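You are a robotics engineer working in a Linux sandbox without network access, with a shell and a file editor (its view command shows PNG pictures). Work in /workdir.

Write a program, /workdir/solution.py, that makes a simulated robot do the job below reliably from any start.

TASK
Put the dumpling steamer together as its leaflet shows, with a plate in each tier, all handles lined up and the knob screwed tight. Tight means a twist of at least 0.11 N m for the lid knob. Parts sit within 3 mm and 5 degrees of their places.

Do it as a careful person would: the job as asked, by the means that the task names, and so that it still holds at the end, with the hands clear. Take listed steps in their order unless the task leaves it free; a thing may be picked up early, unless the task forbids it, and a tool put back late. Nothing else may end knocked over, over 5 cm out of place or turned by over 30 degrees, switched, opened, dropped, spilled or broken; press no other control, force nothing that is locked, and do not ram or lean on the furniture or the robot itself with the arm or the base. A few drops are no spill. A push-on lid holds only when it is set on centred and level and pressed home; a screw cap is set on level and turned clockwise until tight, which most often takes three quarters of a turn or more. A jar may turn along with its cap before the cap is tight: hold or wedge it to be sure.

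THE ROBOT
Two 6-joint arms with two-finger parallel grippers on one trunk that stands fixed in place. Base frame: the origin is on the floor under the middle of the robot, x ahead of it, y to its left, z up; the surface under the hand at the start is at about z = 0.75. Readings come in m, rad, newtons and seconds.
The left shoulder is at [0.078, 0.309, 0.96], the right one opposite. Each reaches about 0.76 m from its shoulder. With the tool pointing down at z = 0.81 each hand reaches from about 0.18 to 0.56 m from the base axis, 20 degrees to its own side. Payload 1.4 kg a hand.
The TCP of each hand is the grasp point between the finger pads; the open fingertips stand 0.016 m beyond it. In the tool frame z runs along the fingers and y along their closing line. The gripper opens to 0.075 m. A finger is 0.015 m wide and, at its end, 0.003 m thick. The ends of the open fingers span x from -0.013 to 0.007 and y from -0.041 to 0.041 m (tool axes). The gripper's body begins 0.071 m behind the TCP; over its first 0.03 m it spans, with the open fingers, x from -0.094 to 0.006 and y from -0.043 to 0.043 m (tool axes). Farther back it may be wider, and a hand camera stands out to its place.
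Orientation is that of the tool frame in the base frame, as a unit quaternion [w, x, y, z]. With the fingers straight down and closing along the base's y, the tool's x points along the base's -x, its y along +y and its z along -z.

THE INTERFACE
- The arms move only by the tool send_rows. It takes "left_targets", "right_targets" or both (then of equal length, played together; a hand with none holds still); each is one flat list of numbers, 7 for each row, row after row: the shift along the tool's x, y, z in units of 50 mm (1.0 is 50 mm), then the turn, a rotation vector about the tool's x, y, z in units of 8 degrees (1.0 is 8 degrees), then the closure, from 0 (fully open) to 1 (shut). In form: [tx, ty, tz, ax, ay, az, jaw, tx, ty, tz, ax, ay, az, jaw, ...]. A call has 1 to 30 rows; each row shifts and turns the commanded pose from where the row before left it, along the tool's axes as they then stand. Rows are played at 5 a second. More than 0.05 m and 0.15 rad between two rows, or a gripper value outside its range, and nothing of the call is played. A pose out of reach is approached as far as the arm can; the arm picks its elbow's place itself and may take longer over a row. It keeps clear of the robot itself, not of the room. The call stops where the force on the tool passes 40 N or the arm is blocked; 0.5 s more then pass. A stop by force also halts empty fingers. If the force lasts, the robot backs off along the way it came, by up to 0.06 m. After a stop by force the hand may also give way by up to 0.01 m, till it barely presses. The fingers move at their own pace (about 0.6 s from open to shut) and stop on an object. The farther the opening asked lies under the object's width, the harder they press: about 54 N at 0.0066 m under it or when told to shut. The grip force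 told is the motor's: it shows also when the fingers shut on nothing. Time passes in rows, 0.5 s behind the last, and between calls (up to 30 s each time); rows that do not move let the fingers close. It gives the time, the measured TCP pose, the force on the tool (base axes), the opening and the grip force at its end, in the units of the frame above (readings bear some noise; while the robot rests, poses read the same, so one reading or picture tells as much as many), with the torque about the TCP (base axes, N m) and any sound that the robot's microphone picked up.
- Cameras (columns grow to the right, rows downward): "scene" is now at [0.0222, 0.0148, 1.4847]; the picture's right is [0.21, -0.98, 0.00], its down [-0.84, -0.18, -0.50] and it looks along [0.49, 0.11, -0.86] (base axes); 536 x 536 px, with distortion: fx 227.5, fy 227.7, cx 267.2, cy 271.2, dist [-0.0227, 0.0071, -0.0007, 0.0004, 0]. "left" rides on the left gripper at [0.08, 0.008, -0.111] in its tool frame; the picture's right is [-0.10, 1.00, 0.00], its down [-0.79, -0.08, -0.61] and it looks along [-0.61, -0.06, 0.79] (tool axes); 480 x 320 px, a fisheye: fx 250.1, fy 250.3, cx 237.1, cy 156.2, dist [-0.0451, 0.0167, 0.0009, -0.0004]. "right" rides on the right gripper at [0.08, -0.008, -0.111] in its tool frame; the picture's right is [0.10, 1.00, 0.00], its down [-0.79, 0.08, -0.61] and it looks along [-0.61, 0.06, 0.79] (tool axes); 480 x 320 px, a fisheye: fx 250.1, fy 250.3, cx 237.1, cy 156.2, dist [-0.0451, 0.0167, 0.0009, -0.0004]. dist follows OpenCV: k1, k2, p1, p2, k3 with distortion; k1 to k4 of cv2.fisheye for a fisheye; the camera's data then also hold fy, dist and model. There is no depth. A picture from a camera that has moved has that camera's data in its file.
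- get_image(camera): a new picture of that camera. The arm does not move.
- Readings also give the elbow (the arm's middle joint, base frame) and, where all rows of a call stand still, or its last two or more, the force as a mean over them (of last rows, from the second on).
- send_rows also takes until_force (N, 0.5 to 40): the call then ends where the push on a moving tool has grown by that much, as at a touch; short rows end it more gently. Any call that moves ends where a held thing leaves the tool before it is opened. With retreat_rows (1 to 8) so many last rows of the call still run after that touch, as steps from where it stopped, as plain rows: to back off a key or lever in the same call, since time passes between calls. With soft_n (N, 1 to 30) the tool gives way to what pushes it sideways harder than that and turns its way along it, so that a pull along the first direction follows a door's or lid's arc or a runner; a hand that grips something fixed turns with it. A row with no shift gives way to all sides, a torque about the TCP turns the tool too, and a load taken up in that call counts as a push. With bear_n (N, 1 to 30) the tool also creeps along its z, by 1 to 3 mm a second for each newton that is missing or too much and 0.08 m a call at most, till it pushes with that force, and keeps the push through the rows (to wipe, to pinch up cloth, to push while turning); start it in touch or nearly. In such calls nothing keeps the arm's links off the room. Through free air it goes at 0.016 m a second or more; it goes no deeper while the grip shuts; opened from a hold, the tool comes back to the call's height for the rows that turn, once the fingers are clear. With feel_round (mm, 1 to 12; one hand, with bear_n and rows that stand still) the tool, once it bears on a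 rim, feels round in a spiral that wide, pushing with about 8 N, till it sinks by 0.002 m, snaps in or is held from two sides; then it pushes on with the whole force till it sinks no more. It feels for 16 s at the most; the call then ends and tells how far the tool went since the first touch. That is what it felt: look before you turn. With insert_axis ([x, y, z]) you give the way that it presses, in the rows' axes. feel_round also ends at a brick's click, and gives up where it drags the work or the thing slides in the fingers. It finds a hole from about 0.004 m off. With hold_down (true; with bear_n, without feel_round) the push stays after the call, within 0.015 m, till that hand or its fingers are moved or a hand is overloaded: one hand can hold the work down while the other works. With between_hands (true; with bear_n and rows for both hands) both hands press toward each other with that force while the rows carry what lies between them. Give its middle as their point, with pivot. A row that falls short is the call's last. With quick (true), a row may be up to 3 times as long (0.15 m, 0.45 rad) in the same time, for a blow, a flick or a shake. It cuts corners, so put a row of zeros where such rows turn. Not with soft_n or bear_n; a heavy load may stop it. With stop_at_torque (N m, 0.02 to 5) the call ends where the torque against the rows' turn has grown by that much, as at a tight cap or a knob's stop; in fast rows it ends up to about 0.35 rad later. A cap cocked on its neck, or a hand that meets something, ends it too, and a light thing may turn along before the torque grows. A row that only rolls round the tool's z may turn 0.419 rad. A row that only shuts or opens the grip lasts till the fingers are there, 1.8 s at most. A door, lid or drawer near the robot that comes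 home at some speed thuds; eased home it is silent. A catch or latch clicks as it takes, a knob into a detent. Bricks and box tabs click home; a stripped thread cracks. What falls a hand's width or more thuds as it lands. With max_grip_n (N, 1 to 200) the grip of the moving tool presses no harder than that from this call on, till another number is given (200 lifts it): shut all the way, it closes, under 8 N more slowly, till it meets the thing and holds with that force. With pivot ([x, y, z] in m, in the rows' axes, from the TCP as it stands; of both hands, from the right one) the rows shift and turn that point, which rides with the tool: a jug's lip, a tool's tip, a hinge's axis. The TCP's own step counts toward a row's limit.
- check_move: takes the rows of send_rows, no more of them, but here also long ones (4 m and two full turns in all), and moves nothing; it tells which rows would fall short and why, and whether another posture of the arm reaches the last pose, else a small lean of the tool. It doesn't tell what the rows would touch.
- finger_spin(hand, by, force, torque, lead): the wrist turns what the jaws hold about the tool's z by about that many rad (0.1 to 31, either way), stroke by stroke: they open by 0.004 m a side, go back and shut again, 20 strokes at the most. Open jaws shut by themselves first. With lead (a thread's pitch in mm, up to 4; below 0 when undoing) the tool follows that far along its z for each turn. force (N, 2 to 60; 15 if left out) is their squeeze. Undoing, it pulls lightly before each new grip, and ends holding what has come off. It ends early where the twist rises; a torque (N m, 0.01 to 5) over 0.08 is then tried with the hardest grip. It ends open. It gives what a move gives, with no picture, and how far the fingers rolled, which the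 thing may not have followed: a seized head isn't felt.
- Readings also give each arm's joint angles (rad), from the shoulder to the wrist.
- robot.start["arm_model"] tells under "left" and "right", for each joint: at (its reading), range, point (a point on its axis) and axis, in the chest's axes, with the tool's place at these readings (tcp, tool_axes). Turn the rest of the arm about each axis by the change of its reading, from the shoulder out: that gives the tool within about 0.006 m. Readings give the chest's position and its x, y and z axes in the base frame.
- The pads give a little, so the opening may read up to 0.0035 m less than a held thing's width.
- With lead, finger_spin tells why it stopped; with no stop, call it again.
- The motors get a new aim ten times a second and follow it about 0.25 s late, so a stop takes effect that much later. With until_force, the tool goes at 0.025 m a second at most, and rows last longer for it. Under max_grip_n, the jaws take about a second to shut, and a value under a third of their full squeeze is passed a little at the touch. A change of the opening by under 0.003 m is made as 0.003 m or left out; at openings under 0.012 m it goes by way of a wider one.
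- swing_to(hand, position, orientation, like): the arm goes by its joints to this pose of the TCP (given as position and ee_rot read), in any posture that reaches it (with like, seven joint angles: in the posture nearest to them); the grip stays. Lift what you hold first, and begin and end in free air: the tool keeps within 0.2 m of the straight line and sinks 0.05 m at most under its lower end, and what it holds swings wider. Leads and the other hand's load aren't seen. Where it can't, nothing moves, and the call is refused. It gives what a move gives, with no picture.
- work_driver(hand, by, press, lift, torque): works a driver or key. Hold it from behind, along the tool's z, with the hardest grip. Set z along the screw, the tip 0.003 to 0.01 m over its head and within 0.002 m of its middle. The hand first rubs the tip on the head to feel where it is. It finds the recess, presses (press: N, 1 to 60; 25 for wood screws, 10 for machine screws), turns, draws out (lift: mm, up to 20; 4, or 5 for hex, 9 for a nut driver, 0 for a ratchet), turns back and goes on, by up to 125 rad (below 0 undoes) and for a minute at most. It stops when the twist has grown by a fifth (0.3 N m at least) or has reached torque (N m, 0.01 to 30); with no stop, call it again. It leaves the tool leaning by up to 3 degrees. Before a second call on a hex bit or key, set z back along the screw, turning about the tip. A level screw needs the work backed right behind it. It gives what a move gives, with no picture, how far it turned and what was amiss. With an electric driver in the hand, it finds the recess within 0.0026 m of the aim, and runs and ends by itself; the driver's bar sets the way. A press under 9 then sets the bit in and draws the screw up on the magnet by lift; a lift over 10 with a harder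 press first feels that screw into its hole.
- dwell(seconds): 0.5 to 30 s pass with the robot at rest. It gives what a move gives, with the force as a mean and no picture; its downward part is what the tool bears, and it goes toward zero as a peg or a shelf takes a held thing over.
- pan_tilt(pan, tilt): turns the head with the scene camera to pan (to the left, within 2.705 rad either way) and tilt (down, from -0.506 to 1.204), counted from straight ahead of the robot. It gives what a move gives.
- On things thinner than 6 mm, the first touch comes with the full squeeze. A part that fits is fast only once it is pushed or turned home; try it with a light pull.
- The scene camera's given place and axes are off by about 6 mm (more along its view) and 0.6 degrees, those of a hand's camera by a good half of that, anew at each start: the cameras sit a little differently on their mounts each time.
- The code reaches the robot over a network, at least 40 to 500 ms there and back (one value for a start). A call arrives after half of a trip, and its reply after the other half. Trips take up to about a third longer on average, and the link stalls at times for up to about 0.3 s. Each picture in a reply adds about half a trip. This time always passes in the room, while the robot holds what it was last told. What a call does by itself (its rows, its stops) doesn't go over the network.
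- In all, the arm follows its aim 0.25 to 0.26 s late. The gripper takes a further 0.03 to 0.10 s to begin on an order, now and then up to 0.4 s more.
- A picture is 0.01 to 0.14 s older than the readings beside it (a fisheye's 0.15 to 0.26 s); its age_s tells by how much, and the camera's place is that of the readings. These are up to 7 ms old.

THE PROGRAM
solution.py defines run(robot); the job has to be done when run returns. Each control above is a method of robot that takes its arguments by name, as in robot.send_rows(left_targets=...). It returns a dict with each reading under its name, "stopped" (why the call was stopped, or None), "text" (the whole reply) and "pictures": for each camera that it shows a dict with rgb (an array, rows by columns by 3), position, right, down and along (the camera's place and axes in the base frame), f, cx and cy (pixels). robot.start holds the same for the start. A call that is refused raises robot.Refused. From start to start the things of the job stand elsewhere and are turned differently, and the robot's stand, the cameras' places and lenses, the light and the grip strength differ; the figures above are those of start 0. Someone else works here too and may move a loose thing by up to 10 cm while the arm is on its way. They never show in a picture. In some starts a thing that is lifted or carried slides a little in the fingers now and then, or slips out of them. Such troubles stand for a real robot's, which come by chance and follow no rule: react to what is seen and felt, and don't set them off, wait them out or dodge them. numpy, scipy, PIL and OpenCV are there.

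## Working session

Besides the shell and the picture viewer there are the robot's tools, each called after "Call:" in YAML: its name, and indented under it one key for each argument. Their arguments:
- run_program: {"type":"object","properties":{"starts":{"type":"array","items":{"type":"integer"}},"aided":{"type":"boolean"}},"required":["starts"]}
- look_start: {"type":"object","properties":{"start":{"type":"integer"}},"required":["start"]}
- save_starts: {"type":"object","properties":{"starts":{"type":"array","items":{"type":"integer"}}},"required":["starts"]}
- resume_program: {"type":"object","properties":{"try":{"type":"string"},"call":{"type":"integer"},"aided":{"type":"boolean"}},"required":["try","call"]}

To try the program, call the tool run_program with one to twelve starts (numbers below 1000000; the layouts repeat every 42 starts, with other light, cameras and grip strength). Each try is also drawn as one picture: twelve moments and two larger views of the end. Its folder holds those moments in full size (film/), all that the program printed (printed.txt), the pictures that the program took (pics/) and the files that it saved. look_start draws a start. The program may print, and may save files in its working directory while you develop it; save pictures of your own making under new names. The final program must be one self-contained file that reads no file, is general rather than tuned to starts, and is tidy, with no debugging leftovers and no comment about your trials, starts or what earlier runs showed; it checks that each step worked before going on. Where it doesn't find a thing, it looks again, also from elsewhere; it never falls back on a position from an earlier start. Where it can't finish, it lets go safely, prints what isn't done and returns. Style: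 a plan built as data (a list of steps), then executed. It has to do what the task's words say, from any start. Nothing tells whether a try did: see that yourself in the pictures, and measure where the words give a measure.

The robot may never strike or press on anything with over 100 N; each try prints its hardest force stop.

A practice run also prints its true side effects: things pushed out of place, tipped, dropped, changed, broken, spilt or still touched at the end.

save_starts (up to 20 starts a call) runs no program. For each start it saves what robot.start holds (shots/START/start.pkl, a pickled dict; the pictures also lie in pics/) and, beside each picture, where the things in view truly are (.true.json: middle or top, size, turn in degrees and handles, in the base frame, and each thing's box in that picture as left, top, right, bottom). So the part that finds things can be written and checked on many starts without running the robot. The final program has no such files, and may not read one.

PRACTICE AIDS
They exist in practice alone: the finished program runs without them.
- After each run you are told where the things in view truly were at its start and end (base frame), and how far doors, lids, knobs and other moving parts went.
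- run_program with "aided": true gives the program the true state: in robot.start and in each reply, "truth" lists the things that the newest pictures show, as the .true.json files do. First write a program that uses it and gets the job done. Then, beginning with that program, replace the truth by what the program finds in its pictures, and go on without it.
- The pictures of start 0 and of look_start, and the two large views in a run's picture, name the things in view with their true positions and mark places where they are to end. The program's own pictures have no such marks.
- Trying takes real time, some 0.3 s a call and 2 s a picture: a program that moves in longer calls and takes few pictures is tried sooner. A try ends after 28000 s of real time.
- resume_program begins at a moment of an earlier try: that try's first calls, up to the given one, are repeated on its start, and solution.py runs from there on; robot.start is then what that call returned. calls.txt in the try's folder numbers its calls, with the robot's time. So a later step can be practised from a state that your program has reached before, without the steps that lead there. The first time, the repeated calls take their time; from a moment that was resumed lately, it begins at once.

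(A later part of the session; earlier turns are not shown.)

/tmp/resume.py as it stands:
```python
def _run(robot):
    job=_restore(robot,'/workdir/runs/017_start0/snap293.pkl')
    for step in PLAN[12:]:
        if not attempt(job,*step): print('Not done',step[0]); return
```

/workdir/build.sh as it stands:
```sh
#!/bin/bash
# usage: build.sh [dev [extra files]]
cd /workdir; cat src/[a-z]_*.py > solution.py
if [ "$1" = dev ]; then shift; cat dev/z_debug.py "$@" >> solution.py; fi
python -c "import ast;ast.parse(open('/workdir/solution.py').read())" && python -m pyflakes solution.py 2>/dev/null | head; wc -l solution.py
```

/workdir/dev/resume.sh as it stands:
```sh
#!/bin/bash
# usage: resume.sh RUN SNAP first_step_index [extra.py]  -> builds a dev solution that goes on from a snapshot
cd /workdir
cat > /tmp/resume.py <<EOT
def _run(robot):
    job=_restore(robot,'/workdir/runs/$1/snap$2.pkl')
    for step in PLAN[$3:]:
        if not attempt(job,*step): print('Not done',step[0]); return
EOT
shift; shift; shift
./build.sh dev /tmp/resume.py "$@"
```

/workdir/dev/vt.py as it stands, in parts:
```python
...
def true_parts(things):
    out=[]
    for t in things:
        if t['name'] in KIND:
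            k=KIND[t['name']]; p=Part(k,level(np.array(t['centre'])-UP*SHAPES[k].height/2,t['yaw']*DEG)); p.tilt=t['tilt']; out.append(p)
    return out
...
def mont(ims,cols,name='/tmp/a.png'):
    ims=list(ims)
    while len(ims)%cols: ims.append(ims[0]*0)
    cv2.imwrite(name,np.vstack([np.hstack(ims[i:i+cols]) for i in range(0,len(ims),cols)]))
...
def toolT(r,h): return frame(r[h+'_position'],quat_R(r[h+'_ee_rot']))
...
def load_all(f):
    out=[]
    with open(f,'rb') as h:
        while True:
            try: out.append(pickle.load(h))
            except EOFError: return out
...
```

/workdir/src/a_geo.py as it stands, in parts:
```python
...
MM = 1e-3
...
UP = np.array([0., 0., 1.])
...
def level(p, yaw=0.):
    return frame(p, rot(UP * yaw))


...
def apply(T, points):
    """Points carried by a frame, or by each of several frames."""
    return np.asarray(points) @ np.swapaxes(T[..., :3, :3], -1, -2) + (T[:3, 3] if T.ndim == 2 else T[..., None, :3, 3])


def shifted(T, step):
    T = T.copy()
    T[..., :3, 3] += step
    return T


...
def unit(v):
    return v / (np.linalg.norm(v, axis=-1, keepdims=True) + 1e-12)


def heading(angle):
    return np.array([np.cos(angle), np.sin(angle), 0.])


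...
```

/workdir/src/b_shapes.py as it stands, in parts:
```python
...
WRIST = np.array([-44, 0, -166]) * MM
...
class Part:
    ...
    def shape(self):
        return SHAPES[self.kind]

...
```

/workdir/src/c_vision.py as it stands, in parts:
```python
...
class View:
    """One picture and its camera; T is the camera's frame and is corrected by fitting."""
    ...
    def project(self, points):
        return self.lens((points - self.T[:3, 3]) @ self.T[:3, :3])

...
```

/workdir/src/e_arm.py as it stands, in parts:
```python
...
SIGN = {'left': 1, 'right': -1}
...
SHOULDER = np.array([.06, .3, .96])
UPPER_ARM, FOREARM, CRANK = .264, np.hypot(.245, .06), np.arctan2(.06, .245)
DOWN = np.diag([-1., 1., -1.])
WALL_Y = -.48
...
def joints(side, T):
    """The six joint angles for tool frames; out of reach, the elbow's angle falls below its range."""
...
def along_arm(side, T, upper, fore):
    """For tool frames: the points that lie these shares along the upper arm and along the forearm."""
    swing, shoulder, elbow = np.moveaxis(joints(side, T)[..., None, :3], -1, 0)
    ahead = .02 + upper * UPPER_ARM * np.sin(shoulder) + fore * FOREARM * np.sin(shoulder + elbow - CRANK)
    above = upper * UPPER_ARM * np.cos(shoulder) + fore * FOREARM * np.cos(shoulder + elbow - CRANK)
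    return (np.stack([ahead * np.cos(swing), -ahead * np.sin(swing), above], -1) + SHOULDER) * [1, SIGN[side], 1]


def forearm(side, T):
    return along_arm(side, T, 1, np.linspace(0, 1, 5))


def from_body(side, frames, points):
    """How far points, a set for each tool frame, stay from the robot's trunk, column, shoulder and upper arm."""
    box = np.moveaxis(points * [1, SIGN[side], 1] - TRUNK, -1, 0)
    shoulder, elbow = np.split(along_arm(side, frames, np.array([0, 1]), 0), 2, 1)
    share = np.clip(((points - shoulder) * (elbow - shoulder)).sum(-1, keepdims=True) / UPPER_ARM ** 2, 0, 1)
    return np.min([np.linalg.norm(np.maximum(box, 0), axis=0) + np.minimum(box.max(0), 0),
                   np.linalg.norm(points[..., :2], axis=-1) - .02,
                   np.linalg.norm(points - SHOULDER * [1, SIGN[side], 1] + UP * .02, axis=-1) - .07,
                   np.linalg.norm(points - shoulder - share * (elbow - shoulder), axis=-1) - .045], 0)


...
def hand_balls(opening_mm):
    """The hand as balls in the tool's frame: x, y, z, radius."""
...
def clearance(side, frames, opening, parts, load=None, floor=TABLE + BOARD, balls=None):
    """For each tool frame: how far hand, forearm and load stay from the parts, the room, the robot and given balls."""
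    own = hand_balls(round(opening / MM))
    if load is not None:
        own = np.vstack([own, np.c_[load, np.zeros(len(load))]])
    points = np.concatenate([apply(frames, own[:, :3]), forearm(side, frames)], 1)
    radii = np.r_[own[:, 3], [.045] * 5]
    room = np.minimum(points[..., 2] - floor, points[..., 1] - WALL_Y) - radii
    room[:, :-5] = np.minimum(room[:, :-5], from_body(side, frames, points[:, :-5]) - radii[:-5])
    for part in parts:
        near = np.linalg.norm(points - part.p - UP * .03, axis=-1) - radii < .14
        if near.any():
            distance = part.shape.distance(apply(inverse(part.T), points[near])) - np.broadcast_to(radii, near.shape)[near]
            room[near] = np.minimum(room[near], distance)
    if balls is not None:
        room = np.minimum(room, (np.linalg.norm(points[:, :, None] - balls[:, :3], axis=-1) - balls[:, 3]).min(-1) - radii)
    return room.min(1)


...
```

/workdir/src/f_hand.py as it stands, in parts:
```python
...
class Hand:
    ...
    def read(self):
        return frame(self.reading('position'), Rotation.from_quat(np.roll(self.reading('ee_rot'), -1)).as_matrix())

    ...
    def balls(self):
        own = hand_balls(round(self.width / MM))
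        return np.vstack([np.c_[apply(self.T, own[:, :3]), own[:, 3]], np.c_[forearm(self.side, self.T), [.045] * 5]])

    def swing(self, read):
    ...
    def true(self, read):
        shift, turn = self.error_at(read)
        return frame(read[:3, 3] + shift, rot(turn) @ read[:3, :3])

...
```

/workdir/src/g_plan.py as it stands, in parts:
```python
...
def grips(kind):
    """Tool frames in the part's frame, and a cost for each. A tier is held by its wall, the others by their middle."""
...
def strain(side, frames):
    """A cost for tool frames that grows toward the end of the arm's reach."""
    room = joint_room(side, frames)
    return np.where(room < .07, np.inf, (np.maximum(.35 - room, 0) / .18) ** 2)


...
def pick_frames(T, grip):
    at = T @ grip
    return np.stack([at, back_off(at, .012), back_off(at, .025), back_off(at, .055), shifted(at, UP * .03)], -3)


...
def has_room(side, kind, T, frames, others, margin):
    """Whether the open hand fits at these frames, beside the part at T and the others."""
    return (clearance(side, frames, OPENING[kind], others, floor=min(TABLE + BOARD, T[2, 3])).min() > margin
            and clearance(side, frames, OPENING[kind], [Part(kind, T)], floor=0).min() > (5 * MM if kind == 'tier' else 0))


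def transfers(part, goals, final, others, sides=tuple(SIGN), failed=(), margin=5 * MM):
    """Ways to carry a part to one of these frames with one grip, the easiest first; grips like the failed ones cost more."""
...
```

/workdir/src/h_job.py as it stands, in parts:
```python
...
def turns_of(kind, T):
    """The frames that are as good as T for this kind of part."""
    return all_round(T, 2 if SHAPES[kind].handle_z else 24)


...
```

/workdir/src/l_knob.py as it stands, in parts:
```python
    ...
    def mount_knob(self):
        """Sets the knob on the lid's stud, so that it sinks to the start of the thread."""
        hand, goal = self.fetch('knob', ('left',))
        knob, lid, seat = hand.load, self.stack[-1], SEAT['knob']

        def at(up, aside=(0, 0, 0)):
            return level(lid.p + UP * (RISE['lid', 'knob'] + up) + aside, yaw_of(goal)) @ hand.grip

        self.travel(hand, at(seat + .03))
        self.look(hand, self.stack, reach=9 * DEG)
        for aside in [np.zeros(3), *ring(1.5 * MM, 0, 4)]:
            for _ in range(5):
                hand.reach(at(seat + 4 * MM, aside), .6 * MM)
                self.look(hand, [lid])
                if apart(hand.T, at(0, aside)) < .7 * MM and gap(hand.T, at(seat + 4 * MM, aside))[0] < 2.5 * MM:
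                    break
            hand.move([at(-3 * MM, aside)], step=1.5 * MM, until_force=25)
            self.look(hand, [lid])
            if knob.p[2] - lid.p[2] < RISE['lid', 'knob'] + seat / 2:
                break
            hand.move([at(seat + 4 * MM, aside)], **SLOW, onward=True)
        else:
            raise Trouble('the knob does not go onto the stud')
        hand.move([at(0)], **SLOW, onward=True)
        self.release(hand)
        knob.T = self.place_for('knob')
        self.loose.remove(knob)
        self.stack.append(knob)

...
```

```bash
cd /workdir && cut -c1-230 runs/019_start0/trace.txt | head -90
```

```text
   0.0 c293 STEP knob on the stud
 490.9 c294 right travel<park n1 to [ 237 -331 1001] off [-2.8 -0.6  1.0] 0.5 F [0.4 0.9 0.5] 
 490.9 c295 SURVEY stack 8 pot err [ 1.4 -0.6  0.0] yaw -0.4 tilt 0.0/0
 490.9 c295 PLAN knob right final False cost 0.1 from [ 490.0 -270.0  754.0] to [300.0  80.0 754.0] tilt 15 yaw 90 -> 120
 495.1 c296 right jaws 54 -> 53.6 0.1
 499.2 c297 right travel<pick n1 to [ 494 -280  840] off [3.7 1.1 2.2] 0.3 F [-5.8 -0.9 -0.2] 
 499.2 c298   pic2 look<pick<fetch q 0.75 (0+46) moved 6.2 0.6 knob err [ 3.5 -3.3 -4.4] yaw 0.0 tilt 0.1/0 [0.1s]
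 499.2 c298     bias [ 0.9 -7.9 -1.1] [ 0.7  1.4 -1.9]
 501.1 c299 right reach<pick n1 to [ 490 -277  806] off [ 0.3 -1.1 -1.6] 0.4 F [ 0.1 -0.5  0.4] 
 501.1 c300   pic3 look<pick<fetch q 0.74 (0+51) moved 1.2 0.8 knob err [ 3.6 -3.3 -4.3] yaw 0.0 tilt 0.2/0 [0.1s]
 501.1 c300     bias [ 0.8 -8.2 -1.6] [ 0.1  1.5 -2.0]
 502.5 c301 right reach<pick n1 to [ 489 -276  806] off [-0.4 -0.1 -1.7] 0.1 F [ 1.9 -0.4 -2.0] 
 504.9 c302 right pick<fetch n2 to [ 490 -273  786] off [0.2 0.5 3.0] 0.4 F [ 1.4 -0.7  1.1] 
 504.9 c303   pic4 look<pick<fetch q 0.75 (0+54) moved 0.9 0.7 knob err [ 3.6 -3.3 -4.1] yaw 0.0 tilt 0.3/0 [0.1s]
 504.9 c303     bias [ 0.7 -8.1 -2.2] [-0.4  1.7 -2.0]
 506.4 c304 right reach<pick n1 to [ 488 -274  782] off [-1.4 -0.5 -0.5] 0.4 F [ 0.3 -0.2  0.7] 
 507.4 c305 right reach<pick n1 to [ 492 -273  783] off [ 2.2 -0.1  0.1] 0.3 F [ 3.8  0.5 -1.2] 
 508.5 c306 right reach<pick n1 to [ 486 -273  782] off [-3.1  0.1 -1.4] 0.7 F [ 1.4  0.1 -0.5] 
 509.6 c307 right reach<pick n1 to [ 493 -272  786] off [3.4 0.8 3.1] 0.8 F [-0.9  0.2 -1.2] 
 509.6 c308   pic5 look<pick<fetch q 0.75 (0+54) moved 1.3 0.6 knob err [ 3.7 -3.6 -3.9] yaw 0.0 tilt 0.4/0 [0.1s]
 509.6 c308     bias [ 0.3 -7.0 -2.6] [-0.8  1.4 -2.0]
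 511.1 c309 right reach<pick n1 to [ 490 -274  782] off [ 0.1 -0.1 -1.0] 0.1 F [-2.5  0.7  1.1] 
 511.1 c310   pic6 look<pick<fetch q 0.75 (0+54) moved 1.4 0.4 knob err [ 3.6 -3.8 -4.0] yaw 0.0 tilt 0.5/0 [0.1s]
 511.1 c310     bias [ 0.7 -5.8 -2.3] [-1.1  1.4 -2.0]
 513.5 c311 right jaws 0 -> 30.9 20.2
 515.2 c312 right pick<fetch n1 to [ 488 -273  817] off [-1.7 -0.5  1.7] 0.2 F [-3.0  0.2 -1.9] 
 515.2 c313   pic7 find_load<view<pick q 0.78 (0+36) moved 1.0 1.2 knob [0.0s]
 515.2 c313     in hand [ 3.2 -0.1 25.6] z [-13.8   1.2 -55.6] w 30.9
 520.5 c314 right travel<set_down n3 to [303  76 809] off [ 0.6 -2.1 -1.1] 0.3 F [-1.3 -1.9  0.3] 
 520.5 c315   pic8 find_load<view<set_down q 0.78 (0+36) moved 0.1 0.4 knob [0.0s]
 520.5 c315     in hand [ 3.2 -0.1 25.7] z [-13.5   1.4 -55.7] w 30.9
 522.1 c316   TEXT ['the right forearm leant on something, up to 7 N']
 522.1 c316 right reach<set_down n1 to [305  85 804] off [3.4 7.6 8.1] 1.7 F [-0.4 -2.3  1.4] 
 523.2 c317   TEXT ['the right forearm leant on something, up to 8 N']
 523.2 c317 right reach<set_down n1 to [308  87 802] off [5.9 9.4 5.9] 2.6 F [1.3 1.5 3.4] 
 524.5 c318   TEXT ['the right forearm leant on something, up to 6 N']
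 524.5 c318 right reach<set_down n1 to [307  86 801] off [4.9 8.2 5.6] 2.3 F [ 0.2 -0.3  4.2] 
 525.6 c319   TEXT ['the right forearm leant on something, up to 7 N']
 525.6 c319 right reach<set_down n1 to [306  84 802] off [4.5 6.1 6.2] 1.5 F [-0.8 -2.3  4.3] 
 530.0 c320   TEXT ['the right forearm leant on something, up to 16 N', 'stops so far: 1', 'stopped in row 16 (right hand): the arm was blocked (forearm on something outside); the commanded pose is now the measured one']
 530.0 c320 TROUBLE the right hand stopped in row 16 (right hand): the arm was blocked (forearm on something outside); the commanded pose is now the measured one play<move<set_down
 531.7 c321   TEXT ['stops so far: 1']
 531.7 c321 right put_away<recover n1 to [314  97 822] off [-4.1 -7.3 -4.8] 2.5 F [ 0.5  0.7 -0.8] 
 533.3 c322   TEXT ['stops so far: 1']
 533.3 c322 right travel<set_down n1 to [302  78 812] off [0.2 0.6 2.3] 0.4 F [ 3.0  4.5 -0.5] 
 533.3 c323   pic9 find_load<view<set_down q 0.78 (0+36) moved 0.1 0.1 knob [0.0s]
 533.3 c323     in hand [ 3.1 -0.1 25.8] z [-13.4   1.5 -55.7] w 30.9
 534.9 c324   TEXT ['the right forearm leant on something, up to 4 N', 'stops so far: 1']
 534.9 c324 right reach<set_down n1 to [304  83 802] off [2.0 4.9 6.3] 1.5 F [-2.9 -3.1  2.2] 
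 536.0 c325   TEXT ['the right forearm leant on something, up to 7 N', 'stops so far: 1']
 536.0 c325 right reach<set_down n1 to [305  82 802] off [3.1 4.5 6.7] 1.0 F [-4.8 -5.9  4.0] 
 537.0 c326   TEXT ['the right forearm leant on something, up to 9 N', 'stops so far: 1']
 537.0 c326 right reach<set_down n1 to [306  87 800] off [4.1 9.4 4.0] 2.5 F [0.0 1.0 5.1] 
 538.1 c327   TEXT ['the right forearm leant on something, up to 8 N', 'stops so far: 1']
 538.1 c327 right reach<set_down n1 to [305  84 801] off [3.3 6.3 4.8] 1.6 F [-2.4 -1.8  5.1] 
 542.3 c328   TEXT ['the right forearm leant on something, up to 17 N', 'stops so far: 2', 'stopped in row 15 (right hand): the arm was blocked (forearm on something outside); the commanded pose is now the measured one']
 542.3 c328 TROUBLE the right hand stopped in row 15 (right hand): the arm was blocked (forearm on something outside); the commanded pose is now the measured one play<move<set_down
 544.0 c329   TEXT ['stops so far: 2']
 544.0 c329 right put_away<recover n1 to [311  97 821] off [-4.5 -6.3 -5.8] 1.9 F [-1.6 -2.5 -2.1] 
 545.2 c330   TEXT ['stops so far: 2']
 545.2 c330 right travel<set_down n1 to [302  79 813] off [-0.0  1.4  3.2] 0.2 F [-2.5 -1.9  0.8] 
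 545.2 c331   pic10 find_load<view<set_down q 0.78 (0+36) moved 0.0 0.0 knob [0.0s]
 545.2 c331     in hand [ 3.1 -0.1 25.8] z [-13.4   1.5 -55.7] w 30.9
 546.8 c332   TEXT ['the right forearm leant on something, up to 5 N', 'stops so far: 2']
 546.8 c332 right reach<set_down n1 to [305  83 802] off [2.9 5.1 6.0] 1.3 F [-0.9  0.8  2.4] 
 547.9 c333   TEXT ['the right forearm leant on something, up to 6 N', 'stops so far: 2']
 547.9 c333 right reach<set_down n1 to [305  83 801] off [3.2 5.6 5.0] 1.5 F [-0.1  0.2  2.6] 
 548.9 c334   TEXT ['the right forearm leant on something, up to 8 N', 'stops so far: 2']
 548.9 c334 right reach<set_down n1 to [305  83 800] off [2.7 5.7 4.5] 1.6 F [1.2 2.6 3.8] 
 550.0 c335   TEXT ['the right forearm leant on something, up to 9 N', 'stops so far: 2']
 550.0 c335 right reach<set_down n1 to [304  83 800] off [2.4 5.0 4.3] 1.4 F [-0.5  1.3  4.6] 
 554.2 c336   TEXT ['the right forearm leant on something, up to 16 N', 'stops so far: 3', 'stopped in row 15 (right hand): the arm was blocked (forearm on something outside); the commanded pose is now the measured one']
 554.2 c336 TROUBLE the right hand stopped in row 15 (right hand): the arm was blocked (forearm on something outside); the commanded pose is now the measured one play<move<set_down
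 555.9 c337   TEXT ['stops so far: 3']
 555.9 c337 right put_away<recover n1 to [312  98 820] off [-2.4 -3.8 -4.5] 1.5 F [ 1.5  3.3 -1.3] 
 557.2 c338   TEXT ['stops so far: 3']
 557.2 c338 right travel<set_down n1 to [303  78 812] off [1.1 0.7 2.3] 0.3 F [0.1 0.6 0.3] 
 557.2 c339   pic11 find_load<view<set_down q 0.78 (0+36) moved 0.0 0.0 knob [0.0s]
 557.2 c339     in hand [ 3.1 -0.1 25.8] z [-13.4   1.5 -55.7] w 30.9
 558.8 c340   TEXT ['the right forearm leant on something, up to 6 N', 'stops so far: 3']
 558.8 c340 right reach<set_down n1 to [303  81 800] off [1.5 3.1 4.7] 1.0 F [-5.9 -8.7  2.5] 
 560.1 c341   TEXT ['the right forearm leant on something, up to 5 N', 'stops so far: 3']
 560.1 c341 right reach<set_down n1 to [303  81 801] off [1.0 3.2 4.9] 1.0 F [-1.8 -1.2  2.7] 
 561.2 c342   TEXT ['the right forearm leant on something, up to 7 N', 'stops so far: 3']
 561.2 c342 right reach<set_down n1 to [304  80 800] off [1.8 2.8 4.3] 1.1 F [-2.6 -3.1  3.7] 
 562.2 c343   TEXT ['the right forearm leant on something, up to 7 N', 'stops so far: 3']
 562.2 c343 right reach<set_down n1 to [304  81 800] off [1.7 3.3 4.3] 1.0 F [-2.3 -4.0  4.1] 
 566.4 c344   TEXT ['the right forearm leant on something, up to 17 N', 'stops so far: 4', 'stopped in row 15 (right hand): the arm was blocked (forearm on something outside); the commanded pose is now the measured one']
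 566.4 c344 TROUBLE the right hand stopped in row 15 (right hand): the arm was blocked (forearm on something outside); the commanded pose is now the measured one play<move<set_down
 568.1 c345   TEXT ['stops so far: 4']
```

View /workdir/start0/pics/000_scene.png

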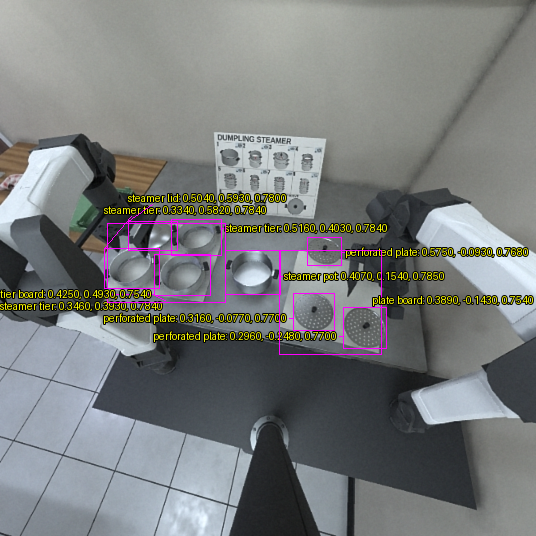

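```bash
cd /workdir && ls runs/019_start0 runs/019_start0/film; cat > /tmp/t.py <<'E'
exec(open('/workdir/dev/vt.py').read())
C=load_all('/workdir/runs/019_start0/calls.pkl')
for i in (20,22,23,26):
    name,k,rep,who=C[i]
    T=toolT(rep,'right')
    print(i,name,who,rep['right_position'],rep['right_joint angles'],rep['right_elbow'],joints('right',T))
    print(forearm('right',T)*1e3, apply(T,WRIST)*1e3, apply(T,[.08,0,-.111])*1e3)
E
python /tmp/t.py
```

```text
runs/019_start0:
calls.pkl
calls.txt
cases.pkl
film
film.png
fits
pics
pics.pkl
printed.txt
snap361.pkl
solution.py
surveys.pkl
trace.txt

runs/019_start0/film:
00_0s.png
01_29s.png
02_55s.png
03_92s.png
04_122s.png
05_157s.png
06_200s.png
07_251s.png
08_318s.png
09_435s.png
10_521s.png
11_599s.png
20 send_rows play<move<travel<set_down [0.3002, 0.0808, 0.8115] [1.023, 0.768, 0.0, 1.421, 0.824, 1.379, -1.11] [0.166, -0.1259, 1.1499] [ 1.02  0.77  1.42  0.82  1.38 -1.11]
[[ 166.05 -125.98 1149.52]
 [ 196.55  -75.93 1126.26]
 [ 227.05  -25.88 1102.99]
 [ 257.55   24.17 1079.73]
 [ 288.05   74.22 1056.46]] [292.98  82.31 983.07] [353.74  -7.35 901.41]
22 send_rows play<move<reach<set_down [0.3029, 0.0905, 0.8068] [1.03, 0.792, 0.0, 1.398, 0.798, 1.379, -1.105] [0.1671, -0.1219, 1.1449] [ 1.03  0.79  1.4   0.8   1.38 -1.11]
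[[ 167.2  -121.53 1145.15]
 [ 197.35  -71.34 1121.72]
 [ 227.5   -21.16 1098.28]
 [ 257.64   29.03 1074.85]
 [ 287.79   79.22 1051.42]] [293.55  88.81 978.27] [355.44   0.75 895.71]
23 send_rows play<move<reach<set_down [0.3054, 0.0923, 0.8046] [1.026, 0.792, 0.0, 1.41, 0.77, 1.377, -1.098] [0.168, -0.122, 1.1449] [ 1.03  0.79  1.41  0.77  1.38 -1.1 ]
[[ 167.78 -122.14 1145.37]
 [ 197.98  -72.3  1121.25]
 [ 228.17  -22.47 1097.13]
 [ 258.37   27.36 1073.01]
 [ 288.56   77.19 1048.89]] [295.06  87.91 975.96] [356.42   0.51 892.31]
26 send_rows play<move<set_down<fetch [0.3154, 0.1098, 0.8002] [1.028, 0.785, 0.0, 1.456, 0.627, 1.381, -1.094] [0.1667, -0.1231, 1.1468] [ 1.03  0.79  1.46  0.63  1.38 -1.09]
[[ 166.98 -122.81 1146.37]
 [ 196.59  -73.77 1120.02]
 [ 226.2   -24.72 1093.66]
 [ 255.81   24.32 1067.31]
 [ 285.42   73.36 1040.95]] [295.77  90.5  969.71] [361.58  10.46 882.18]
```

View /workdir/runs/019_start0/film/10_521s.png

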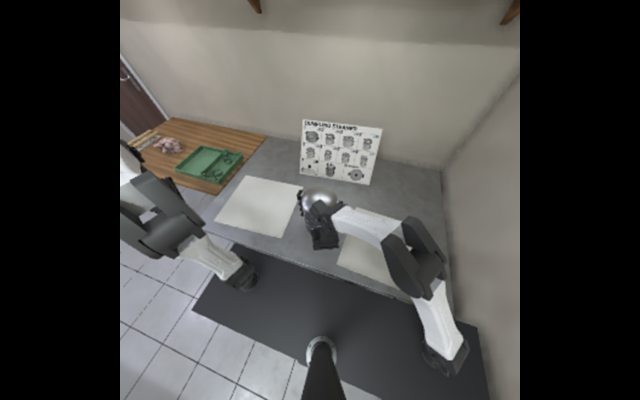

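```bash
cd /workdir && cat > /tmp/t.py <<'E'
exec(open('/workdir/dev/vt.py').read())
ims=[]
for s in (0,3,7):
    st=pickle.load(open(f'/workdir/shots/{s}/start.pkl','rb'))
    v=View(st['pictures']['scene']); sc=5
    im=cv2.resize((255*(v.rgb[...,::-1]/255.)**.6).astype(np.uint8),None,fx=sc,fy=sc,interpolation=cv2.INTER_CUBIC)
    for side in ('right','left'):
        T=toolT(st,side); q=joints(side,T); W=apply(T,WRIST); E=forearm(side,T)[-1]
        sw=-SIGN[side]*q[0]; pitch=q[1]+q[2]+q[3]-np.pi
        ax=heading(sw)*np.cos(pitch)-UP*np.sin(pitch)
        P=lambda p:tuple(((v.project(p)+.5)*sc).astype(int))
        cv2.line(im,P(W),P(E),(0,255,255),1); cv2.line(im,P(E),P(forearm(side,T)[0]),(0,255,255),1); cv2.line(im,P(W),P(T[:3,3]),(0,255,0),1)
        for d in np.arange(-.06,.121,.02): cv2.circle(im,P(W+ax*d),3,(0,0,255),-1)
        c=np.array(P(W)); x0,y0=np.clip(c-[230,230],0,536*sc-460)
        ims.append(im[y0:y0+460,x0:x0+460].copy())
mont(ims[::2]+ims[1::2],3)
E
python /tmp/t.py
```

```text
(no output)
```

View /tmp/a.png

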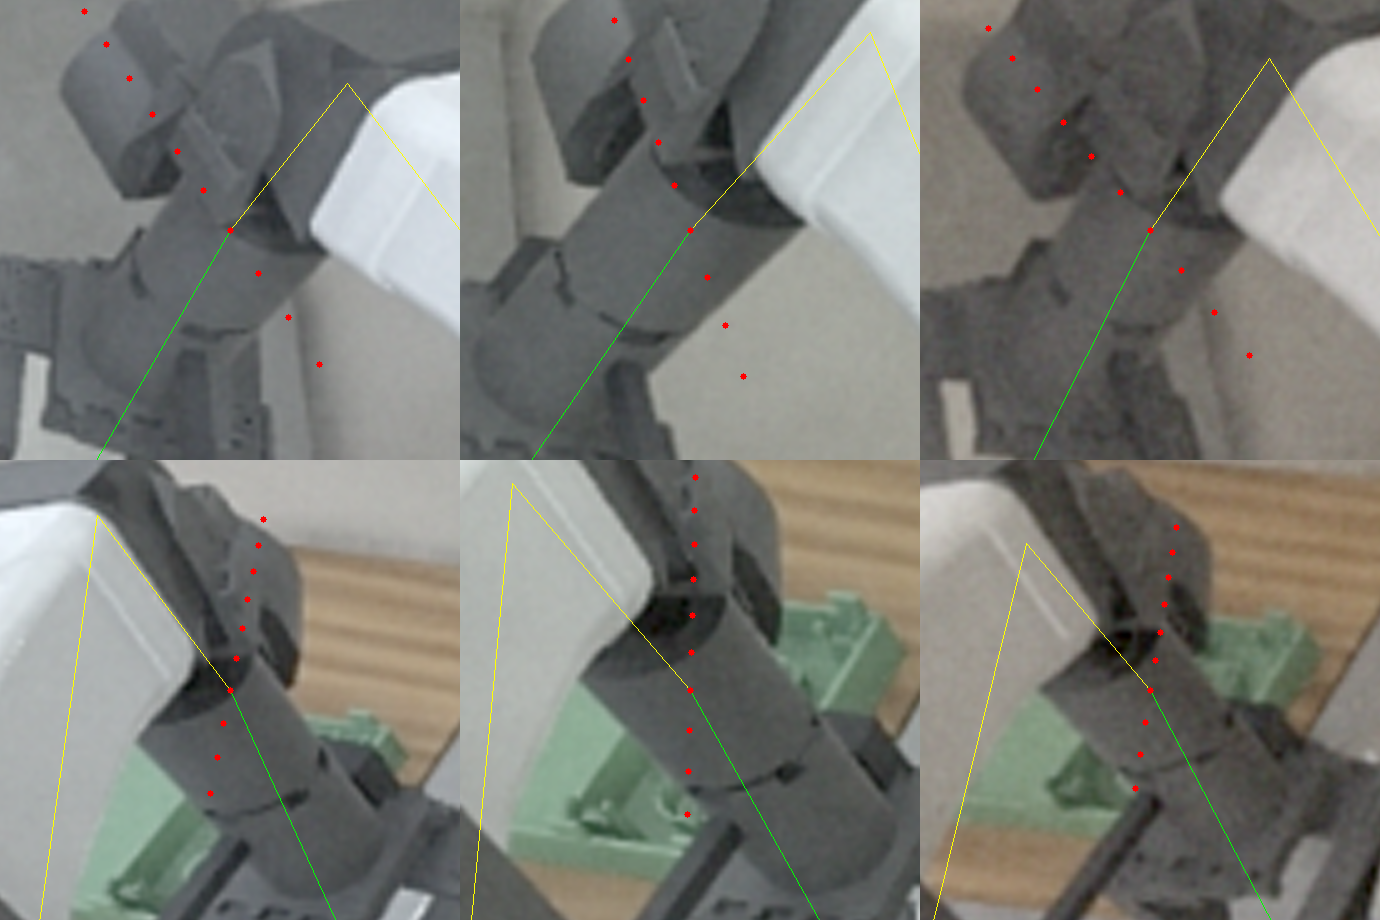

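```bash
cd /workdir && python - <<'E'
import re
p='src/e_arm.py'; s=open(p).read()
s=s.replace('''def forearm(side, T):
    return along_arm(side, T, 1, np.linspace(0, 1, 5))
''','''def forearm(side, T):
    """For tool frames: the middles of balls that cover the forearm and the motor that stands out ahead of the wrist."""
    points, wrist = along_arm(side, T, 1, np.linspace(0, 1, 5)), apply(T, WRIST[None])
    link = points[..., -1:, :] - wrist
    across = np.cross(UP, (points[..., -1:, :] - SHOULDER * [1, SIGN[side], 1]))
    ahead = unit(np.cross(across, link))
    return np.concatenate([points, wrist + .065 * ahead, wrist + .045 * ahead + .6 * link], -2)
''')
s=s.replace('''    radii = np.r_[own[:, 3], [.045] * 5]
    room = np.minimum(points[..., 2] - floor, points[..., 1] - WALL_Y) - radii
    room[:, :-5] = np.minimum(room[:, :-5], from_body(side, frames, points[:, :-5]) - radii[:-5])
''','''    radii = np.r_[own[:, 3], [ARM_RADIUS] * (points.shape[1] - len(own))]
    room = np.minimum(points[..., 2] - floor, points[..., 1] - WALL_Y) - radii
    room[:, :len(own)] = np.minimum(room[:, :len(own)], from_body(side, frames, points[:, :len(own)]) - own[:, 3])
''')
s=s.replace("DOWN = np.diag","ARM_RADIUS = .045\nDOWN = np.diag")
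s=s.replace("axis=-1) - .045], 0)","axis=-1) - ARM_RADIUS], 0)")
open(p,'w').write(s)
p='src/f_hand.py'; s=open(p).read()
s=s.replace('''        own = hand_balls(round(self.width / MM))
        return np.vstack([np.c_[apply(self.T, own[:, :3]), own[:, 3]], np.c_[forearm(self.side, self.T), [.045] * 5]])
''','''        own, arm = hand_balls(round(self.width / MM)), forearm(self.side, self.T)
        return np.vstack([np.c_[apply(self.T, own[:, :3]), own[:, 3]], np.c_[arm, [ARM_RADIUS] * len(arm)]])
''')
open(p,'w').write(s)
E
cat > /tmp/t.py <<'E'
exec(open('/workdir/dev/vt.py').read())
C=load_all('/workdir/runs/019_start0/calls.pkl')
lid=Part('lid',level((.407,.154,.936),np.pi/2))
for i in (20,22,23,26):
    name,k,rep,who=C[i]
    T=toolT(rep,'right')
    print(forearm('right',T)[-2:]*1e3, clearance('right',T[None],.03,[lid],floor=0)*1e3)
E
python /tmp/t.py
cat > /tmp/t2.py <<'E'
exec(open('/workdir/dev/vt.py').read())
exec(open('/workdir/src/h_job.py').read().split('class Job')[0])
for s in range(40):
    try: th=json.load(open(glob.glob(f'/workdir/shots/{s}/pics/*scene*.true.json')[0]))
    except Exception as e: print(s,e); continue
    th=th if isinstance(th,list) else th['things']
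    P=true_parts(th); pot=[p for p in P if p.kind=='pot'][0]; kn=[p for p in P if p.kind=='knob']
    st=[pot]+[Part('tier',shifted(pot.T,UP*z)) for z in (.06,.102,.144)]+[Part('lid',shifted(pot.T,UP*.186))]
    goals=turns_of('knob',shifted(pot.T,UP*.222))
    if not kn: print(s,'no knob',pot.p); continue
    k=Part('knob',level(kn[0].p))
    out=[(side,round(w.cost,1)) for side in SIGN for w in islice(transfers(k,goals,True,st,(side,)),1)]
    print(s,pot.p,k.p,out)
E
python /tmp/t2.py
```

```text
[[ 326.53  137.36  991.4 ]
 [ 313.25  115.57 1032.87]] [-6.83]
[[ 326.63  143.89  988.1 ]
 [ 313.    121.19 1028.96]] [-10.25]
[[ 328.26  142.69  986.98]
 [ 314.15  119.4  1027.35]] [-11.98]
[[ 328.11  144.07  987.3 ]
 [ 311.95  117.31 1024.63]] [-11.72]
0 [0.41 0.15 0.75] [ 0.49 -0.27  0.76] [('right', np.float64(2.1))]
1 [0.47 0.07 0.75] [ 0.57 -0.35  0.76] [('right', np.float64(1.7))]
2 [0.42 0.06 0.75] [ 0.43 -0.29  0.76] [('right', np.float64(1.0))]
3 [0.47 0.17 0.75] [ 0.32 -0.24  0.76] [('left', np.float64(0.9))]
4 [0.42 0.12 0.75] [ 0.53 -0.28  0.76] [('right', np.float64(1.6))]
5 [0.48 0.11 0.75] [ 0.57 -0.23  0.76] [('right', np.float64(3.0))]
6 [0.52 0.1  0.75] [ 0.55 -0.35  0.76] []
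7 [0.46 0.11 0.75] [ 0.28 -0.22  0.75] [('left', np.float64(0.4)), ('right', np.float64(2.1))]
8 [0.4  0.12 0.75] [ 0.57 -0.26  0.76] [('right', np.float64(1.4))]
9 [0.47 0.17 0.75] [ 0.59 -0.25  0.76] []
10 [0.42 0.12 0.75] [ 0.45 -0.25  0.76] [('right', np.float64(1.6))]
11 [0.46 0.17 0.75] [ 0.47 -0.2   0.76] [('left', np.float64(2.1))]
12 [0.36 0.1  0.75] [ 0.4  -0.26  0.76] [('left', np.float64(2.4)), ('right', np.float64(1.0))]
13 [0.37 0.1  0.75] [0.53 0.08 0.75] [('left', np.float64(0.2)), ('right', np.float64(1.1))]
14 [0.41 0.1  0.75] [ 0.4  -0.26  0.76] [('left', np.float64(2.5)), ('right', np.float64(1.4))]
15 [0.53 0.17 0.75] [0.35 0.11 0.75] [('left', np.float64(0.7))]
16 [0.47 0.17 0.75] [ 0.6  -0.21  0.76] []
17 [0.47 0.12 0.75] [0.34 0.12 0.75] [('left', np.float64(0.4)), ('right', np.float64(3.2))]
18 [0.42 0.15 0.75] [0.27 0.15 0.75] [('left', np.float64(0.4)), ('right', np.float64(2.4))]
19 [0.47 0.17 0.75] [ 0.52 -0.09  0.76] [('left', np.float64(1.0))]
20 [0.36 0.11 0.75] [0.21 0.07 0.75] []
21 [0.4  0.1  0.75] [ 0.21 -0.1   0.75] [('left', np.float64(0.3)), ('right', np.float64(1.6))]
22 [0.53 0.07 0.75] [ 0.58 -0.34  0.76] [('right', np.float64(3.6))]
23 [0.47 0.17 0.75] [0.61 0.13 0.75] []
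24 [0.46 0.16 0.75] [ 0.6  -0.23  0.76] []
25 [0.41 0.1  0.75] [ 0.52 -0.23  0.76] [('right', np.float64(1.3))]
26 [0.47 0.17 0.75] [ 0.41 -0.09  0.76] [('left', np.float64(0.3))]
27 [0.36 0.09 0.75] [ 0.39 -0.36  0.76] [('right', np.float64(0.9))]
28 [0.42 0.12 0.75] [0.28 0.04 0.75] [('left', np.float64(0.2)), ('right', np.float64(1.7))]
29 [0.52 0.11 0.75] [ 0.52 -0.27  0.76] []
30 [0.41 0.14 0.75] [ 0.56 -0.25  0.76] [('right', np.float64(1.9))]
31 [0.47 0.17 0.75] [ 0.54 -0.19  0.76] []
32 [0.42 0.12 0.75] [0.58 0.1  0.75] [('left', np.float64(0.7)), ('right', np.float64(4.0))]
33 [0.35 0.1  0.75] [ 0.45 -0.31  0.76] [('right', np.float64(0.8))]
34 [0.42 0.16 0.75] [ 0.42 -0.33  0.75] [('right', np.float64(3.1))]
35 [0.42 0.12 0.75] [ 0.51 -0.27  0.76] [('right', np.float64(1.6))]
36 [0.53 0.17 0.75] [ 0.51 -0.22  0.76] []
37 [0.4  0.11 0.75] [0.58 0.04 0.75] [('left', np.float64(1.0)), ('right', np.float64(1.4))]
38 [0.47 0.17 0.75] [ 0.57 -0.19  0.76] []
39 [0.37 0.16 0.75] [ 0.4  -0.    0.76] [('left', np.float64(0.2)), ('right', np.float64(1.7))]
```

```bash
cd /workdir && cat > /tmp/t2.py <<'E'
exec(open('/workdir/dev/vt.py').read())
exec(open('/workdir/src/h_job.py').read().split('class Job')[0])
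import sys
def can(k,st):
    frames,costs=grips('knob'); r={}
    for side in SIGN:
        c=costs+strain(side,pick_frames(k.T,frames)).max(-1)
        for i in np.argsort(c):
            if not np.isfinite(c[i]): break
            if has_room(side,'knob',k.T,pick_frames(k.T,frames[i]),st,5*MM): r[side]=c[i]; break
    return r
for c in [(.36,.11),(.47,.17),(.52,.1)]:
    T=level((*c,.75),np.pi/2)
    st=[Part('pot',T)]+[Part('tier',shifted(T,UP*z)) for z in (.06,.102,.144)]+[Part('lid',shifted(T,UP*.186))]
    print(c)
    for x in np.arange(.69,.18,-.03):
        row=''
        for y in np.arange(.35,-.12,-.03):
            if np.hypot(x-c[0],y-c[1])<.095: row+='  # '; continue
            r=can(Part('knob',level((x,y,.75))),st)
            row+=(f'{min(r,key=r.get)[0]}{min(r.values()):.0f}'.rjust(3)+' ') if r else '  . '
        print(f'{x:.2f}',row)
E
time python /tmp/t2.py
```

```text
(0.36, 0.11)
0.69  l2  l2  l2  l2  l2  l2  l2  l2  l3  l4   .   .   .   .   .  r3 
0.66  l1  l1  l1  l1  l1  l1  l1  l1  l2  l2  l2   .  r4  r2  r2  r2 
0.63  l1  l1  l1  l1  l1  l1  l1  l1  l1  l1  l1  l2  r2  r1  r1  r1 
0.60  l0  l0  l0  l0  l0  l0  l0  l0  l1  l1  l1  l1  r1  r1  r1  r1 
0.57  l0  l0  l0  l0  l0  l0  l0  l0  l0  l0  l1  l1  r1  r1  r0  r0 
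0.54  l0  l0  l0  l0  l0  l0  l0  l0  l0  l0  l0  l0  r0  r0  r0  r0 
0.51  l0  l0  l0  l0  l0  l0  l0  l0  l0  l0  l0  l0  r0  r0  r0  r0 
0.48  l0  l0  l0  l0  l0  l0  l0  l0  l3  r2  r0  l0  r0  r0  r0  r0 
0.45  l0  l0  l0  l0  l0  l1  l1   #   #   #  r1  r1  r0  r0  r0  r0 
0.42  l0  l0  l0  l0  l0   .   #   #   #   #   #  r1  r0  r0  r0  r0 
0.39  l0  l0  l0  l0  l1   #   #   #   #   #   #   #  r1  l0  r0  r0 
0.36  l0  l0  l0  l0  l1   #   #   #   #   #   #   #  r1  l0  l0  r0 
0.33  l0  l0  l0  l0  l1   #   #   #   #   #   #   #  r1  l0  l0  l0 
0.30  l0  l0  l0  l0  l0  l1   #   #   #   #   #  r1  r1  l0  l0  l0 
0.27  l0  l0  l0  l0  l0  l1  l2   #   #   #  r1  l0  l0  l0  l0  l0 
0.24  l0  l0  l0  l0  l0  r0  r0  l3   .  r1  l0  l0  l0  l0  l0  l0 
0.21   .   .   .   .   .   .   .   .   .   .   .   .  r1  r1  l0  l0 
(0.47, 0.17)
0.69  l2  l2  l2  l2  l2  l3   .   .   .   .   .   .   .   .   .  r3 
0.66  l1  l1  l1  l1  l1  l1  l2   .   .   .   .   .  r4  r2  r2  r2 
0.63  l1  l1  l1  l1  l1  l1  l1  l2   .  l3  l3  r2  r2  r1  r1  r1 
0.60  l0  l0  l0  l0  l0  l1   .   .   .  l2  l2  l1  r1  r1  r1  r1 
0.57  l0  l0  l0  l0   .   .   .   .   .  r2  r1  l1  r1  r1  r0  r0 
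0.54  l0  l0  l0   .   #   #   #   #   #   .  r1  r1  r0  r0  r0  r0 
0.51  l0  l0  l1   .   #   #   #   #   #   .  r1  l0  r0  r0  r0  r0 
0.48  l0  l0  l1   #   #   #   #   #   #   #  r1  r0  r0  r0  r0  r0 
0.45  l0  l0  l1   #   #   #   #   #   #   #  r1  l0  r0  r0  r0  r0 
0.42  l0  l0  l0  l1   #   #   #   #   #  l1  l0  l0  l0  r0  r0  r0 
0.39  l0  l0  l0  l0  l1   #   #   #  l1  l0  l0  l0  l0  l0  r0  r0 
0.36  l0  l0  l0  l0  l0  l1  l1  l1  l0  l0  l0  l0  l0  l0  l0  r0 
0.33  l0  l0  l0  l0  l0  l0  l0  l0  l0  l0  l0  l0  l0  l0  l0  l0 
0.30  l0  l0  l0  l0  l0  l0  l0  l0  l0  l0  l0  l0  l0  l0  l0  l0 
0.27  l0  l0  l0  l0  l0  l0  l0  l0  l0  l0  l0  l0  l0  l0  l0  l0 
0.24  l0  l0  l0  l0  l0  l0  l0  l0  l0  l0  l0  l0  l0  l0  l0  l0 
0.21   .   .   .  r2  r1  r1  r1  r0  r0  r0  r0  r0  l0  l0  l0  l0 
(0.52, 0.1)
0.69  l2  l2  l2  l2  l2  l2  l3   .   .   .   .   .   .   .   .  r3 
0.66  l1  l1  l1  l1  l1  l1  l2  l3   .   .   .   .  r4  r2  r2  r2 
0.63  l1  l1  l1  l1  l1  l1  l2   .   .   .   .  r3  r2  r1  r1  r1 
0.60  l0  l0  l0  l0  l0  l1   .   #   #   #   #   .  r1  r1  r1  r1 
0.57  l0  l0  l0  l0  l1   .   #   #   #   #   #   #   .  r1  r0  r0 
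0.54  l0  l0  l0  l0  l1   .   #   #   #   #   #   #  r2  r1  r0  r0 
0.51  l0  l0  l0  l0  l1   .   #   #   #   #   #   #  r1  r0  r0  r0 
0.48  l0  l0  l0  l0  l0  l1   #   #   #   #   #   #  l1  r0  r0  r0 
0.45  l0  l0  l0  l0  l0  l1  l1   #   #   #   #  r1  l0  l0  r0  r0 
0.42  l0  l0  l0  l0  l0  l0  l0  l1  l1  l1  l1  l0  l0  l0  r0  r0 
0.39  l0  l0  l0  l0  l0  l0  l0  r0  r0  l0  l0  l0  l0  l0  r0  r0 
0.36  l0  l0  l0  l0  l0  l0  l0  l0  l0  l0  l0  l0  l0  l0  l0  r0 
0.33  l0  l0  l0  l0  l0  l0  l0  l0  l0  l0  l0  l0  l0  l0  l0  l0 
0.30  l0  l0  l0  l0  l0  l0  l0  l0  l0  l0  l0  l0  l0  l0  l0  l0 
0.27  l0  l0  l0  l0  l0  l0  l0  l0  l0  l0  l0  l0  l0  l0  l0  l0 
0.24  l0  l0  l0  l0  l0  l0  l0  l0  l0  l0  l0  l0  l0  l0  l0  l0 
0.21   .   .   .  r2  r1  r1  r1  r0  r0  r0  r0  r0  l0  l0  l0  l0 
real	1m12.232s
user	1m3.114s
sys	0m0.136s
```

```bash
cd /workdir && sed -i "s/hand, goal = self.fetch('knob', ('left',))/hand, goal = self.fetch('knob')/" src/l_knob.py && dev/resume.sh 017_start0 293 12
```

```text
1727 solution.py
```

Call:
resume_program:
  try: "017_start0"
  call: 293
  aided: true

```text
start 0: the program ran to its end; ended at 558 s after 51 calls; force stops 0; side effects: none; picture: runs/020_start0/film.png
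truly, at the start (base frame, m): steamer pot middle [0.407, 0.154, 0.785], turned -91.0 degrees; steamer tier middle [0.346, 0.393, 0.784], turned -59.0 degrees; perforated plate middle [0.316, -0.077, 0.77], turned 172.0 degrees; steamer tier middle [0.516, 0.403, 0.784], turned -59.0 degrees; perforated plate middle [0.575, -0.093, 0.768], turned 76.0 degrees; steamer tier middle [0.334, 0.582, 0.784], turned -59.0 degrees; perforated plate middle [0.296, -0.248, 0.77], turned -2.0 degrees; steamer lid middle [0.504, 0.593, 0.78], turned -59.0 degrees; lid knob middle [0.486, -0.266, 0.77], turned 155.0 degrees; plate board middle [0.389, -0.143, 0.754], turned -94.0 degrees; tier board middle [0.425, 0.493, 0.754], turned -87.0 degrees
truly, at the end (base frame, m): steamer pot middle [0.407, 0.154, 0.785], turned -91.0 degrees; steamer tier middle [0.408, 0.155, 0.878], turned -92.0 degrees; steamer tier middle [0.408, 0.157, 0.92], turned -91.0 degrees; steamer tier middle [0.408, 0.155, 0.836], turned -92.0 degrees; steamer lid middle [0.409, 0.157, 0.958], turned -91.0 degrees; lid knob middle [0.409, 0.157, 0.984], turned 167.0 degrees; plate board middle [0.389, -0.143, 0.754], turned -94.0 degrees; tier board middle [0.425, 0.493, 0.754], turned -87.0 degrees
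time 557.4 calls 344 pics 14 cpu 9
```

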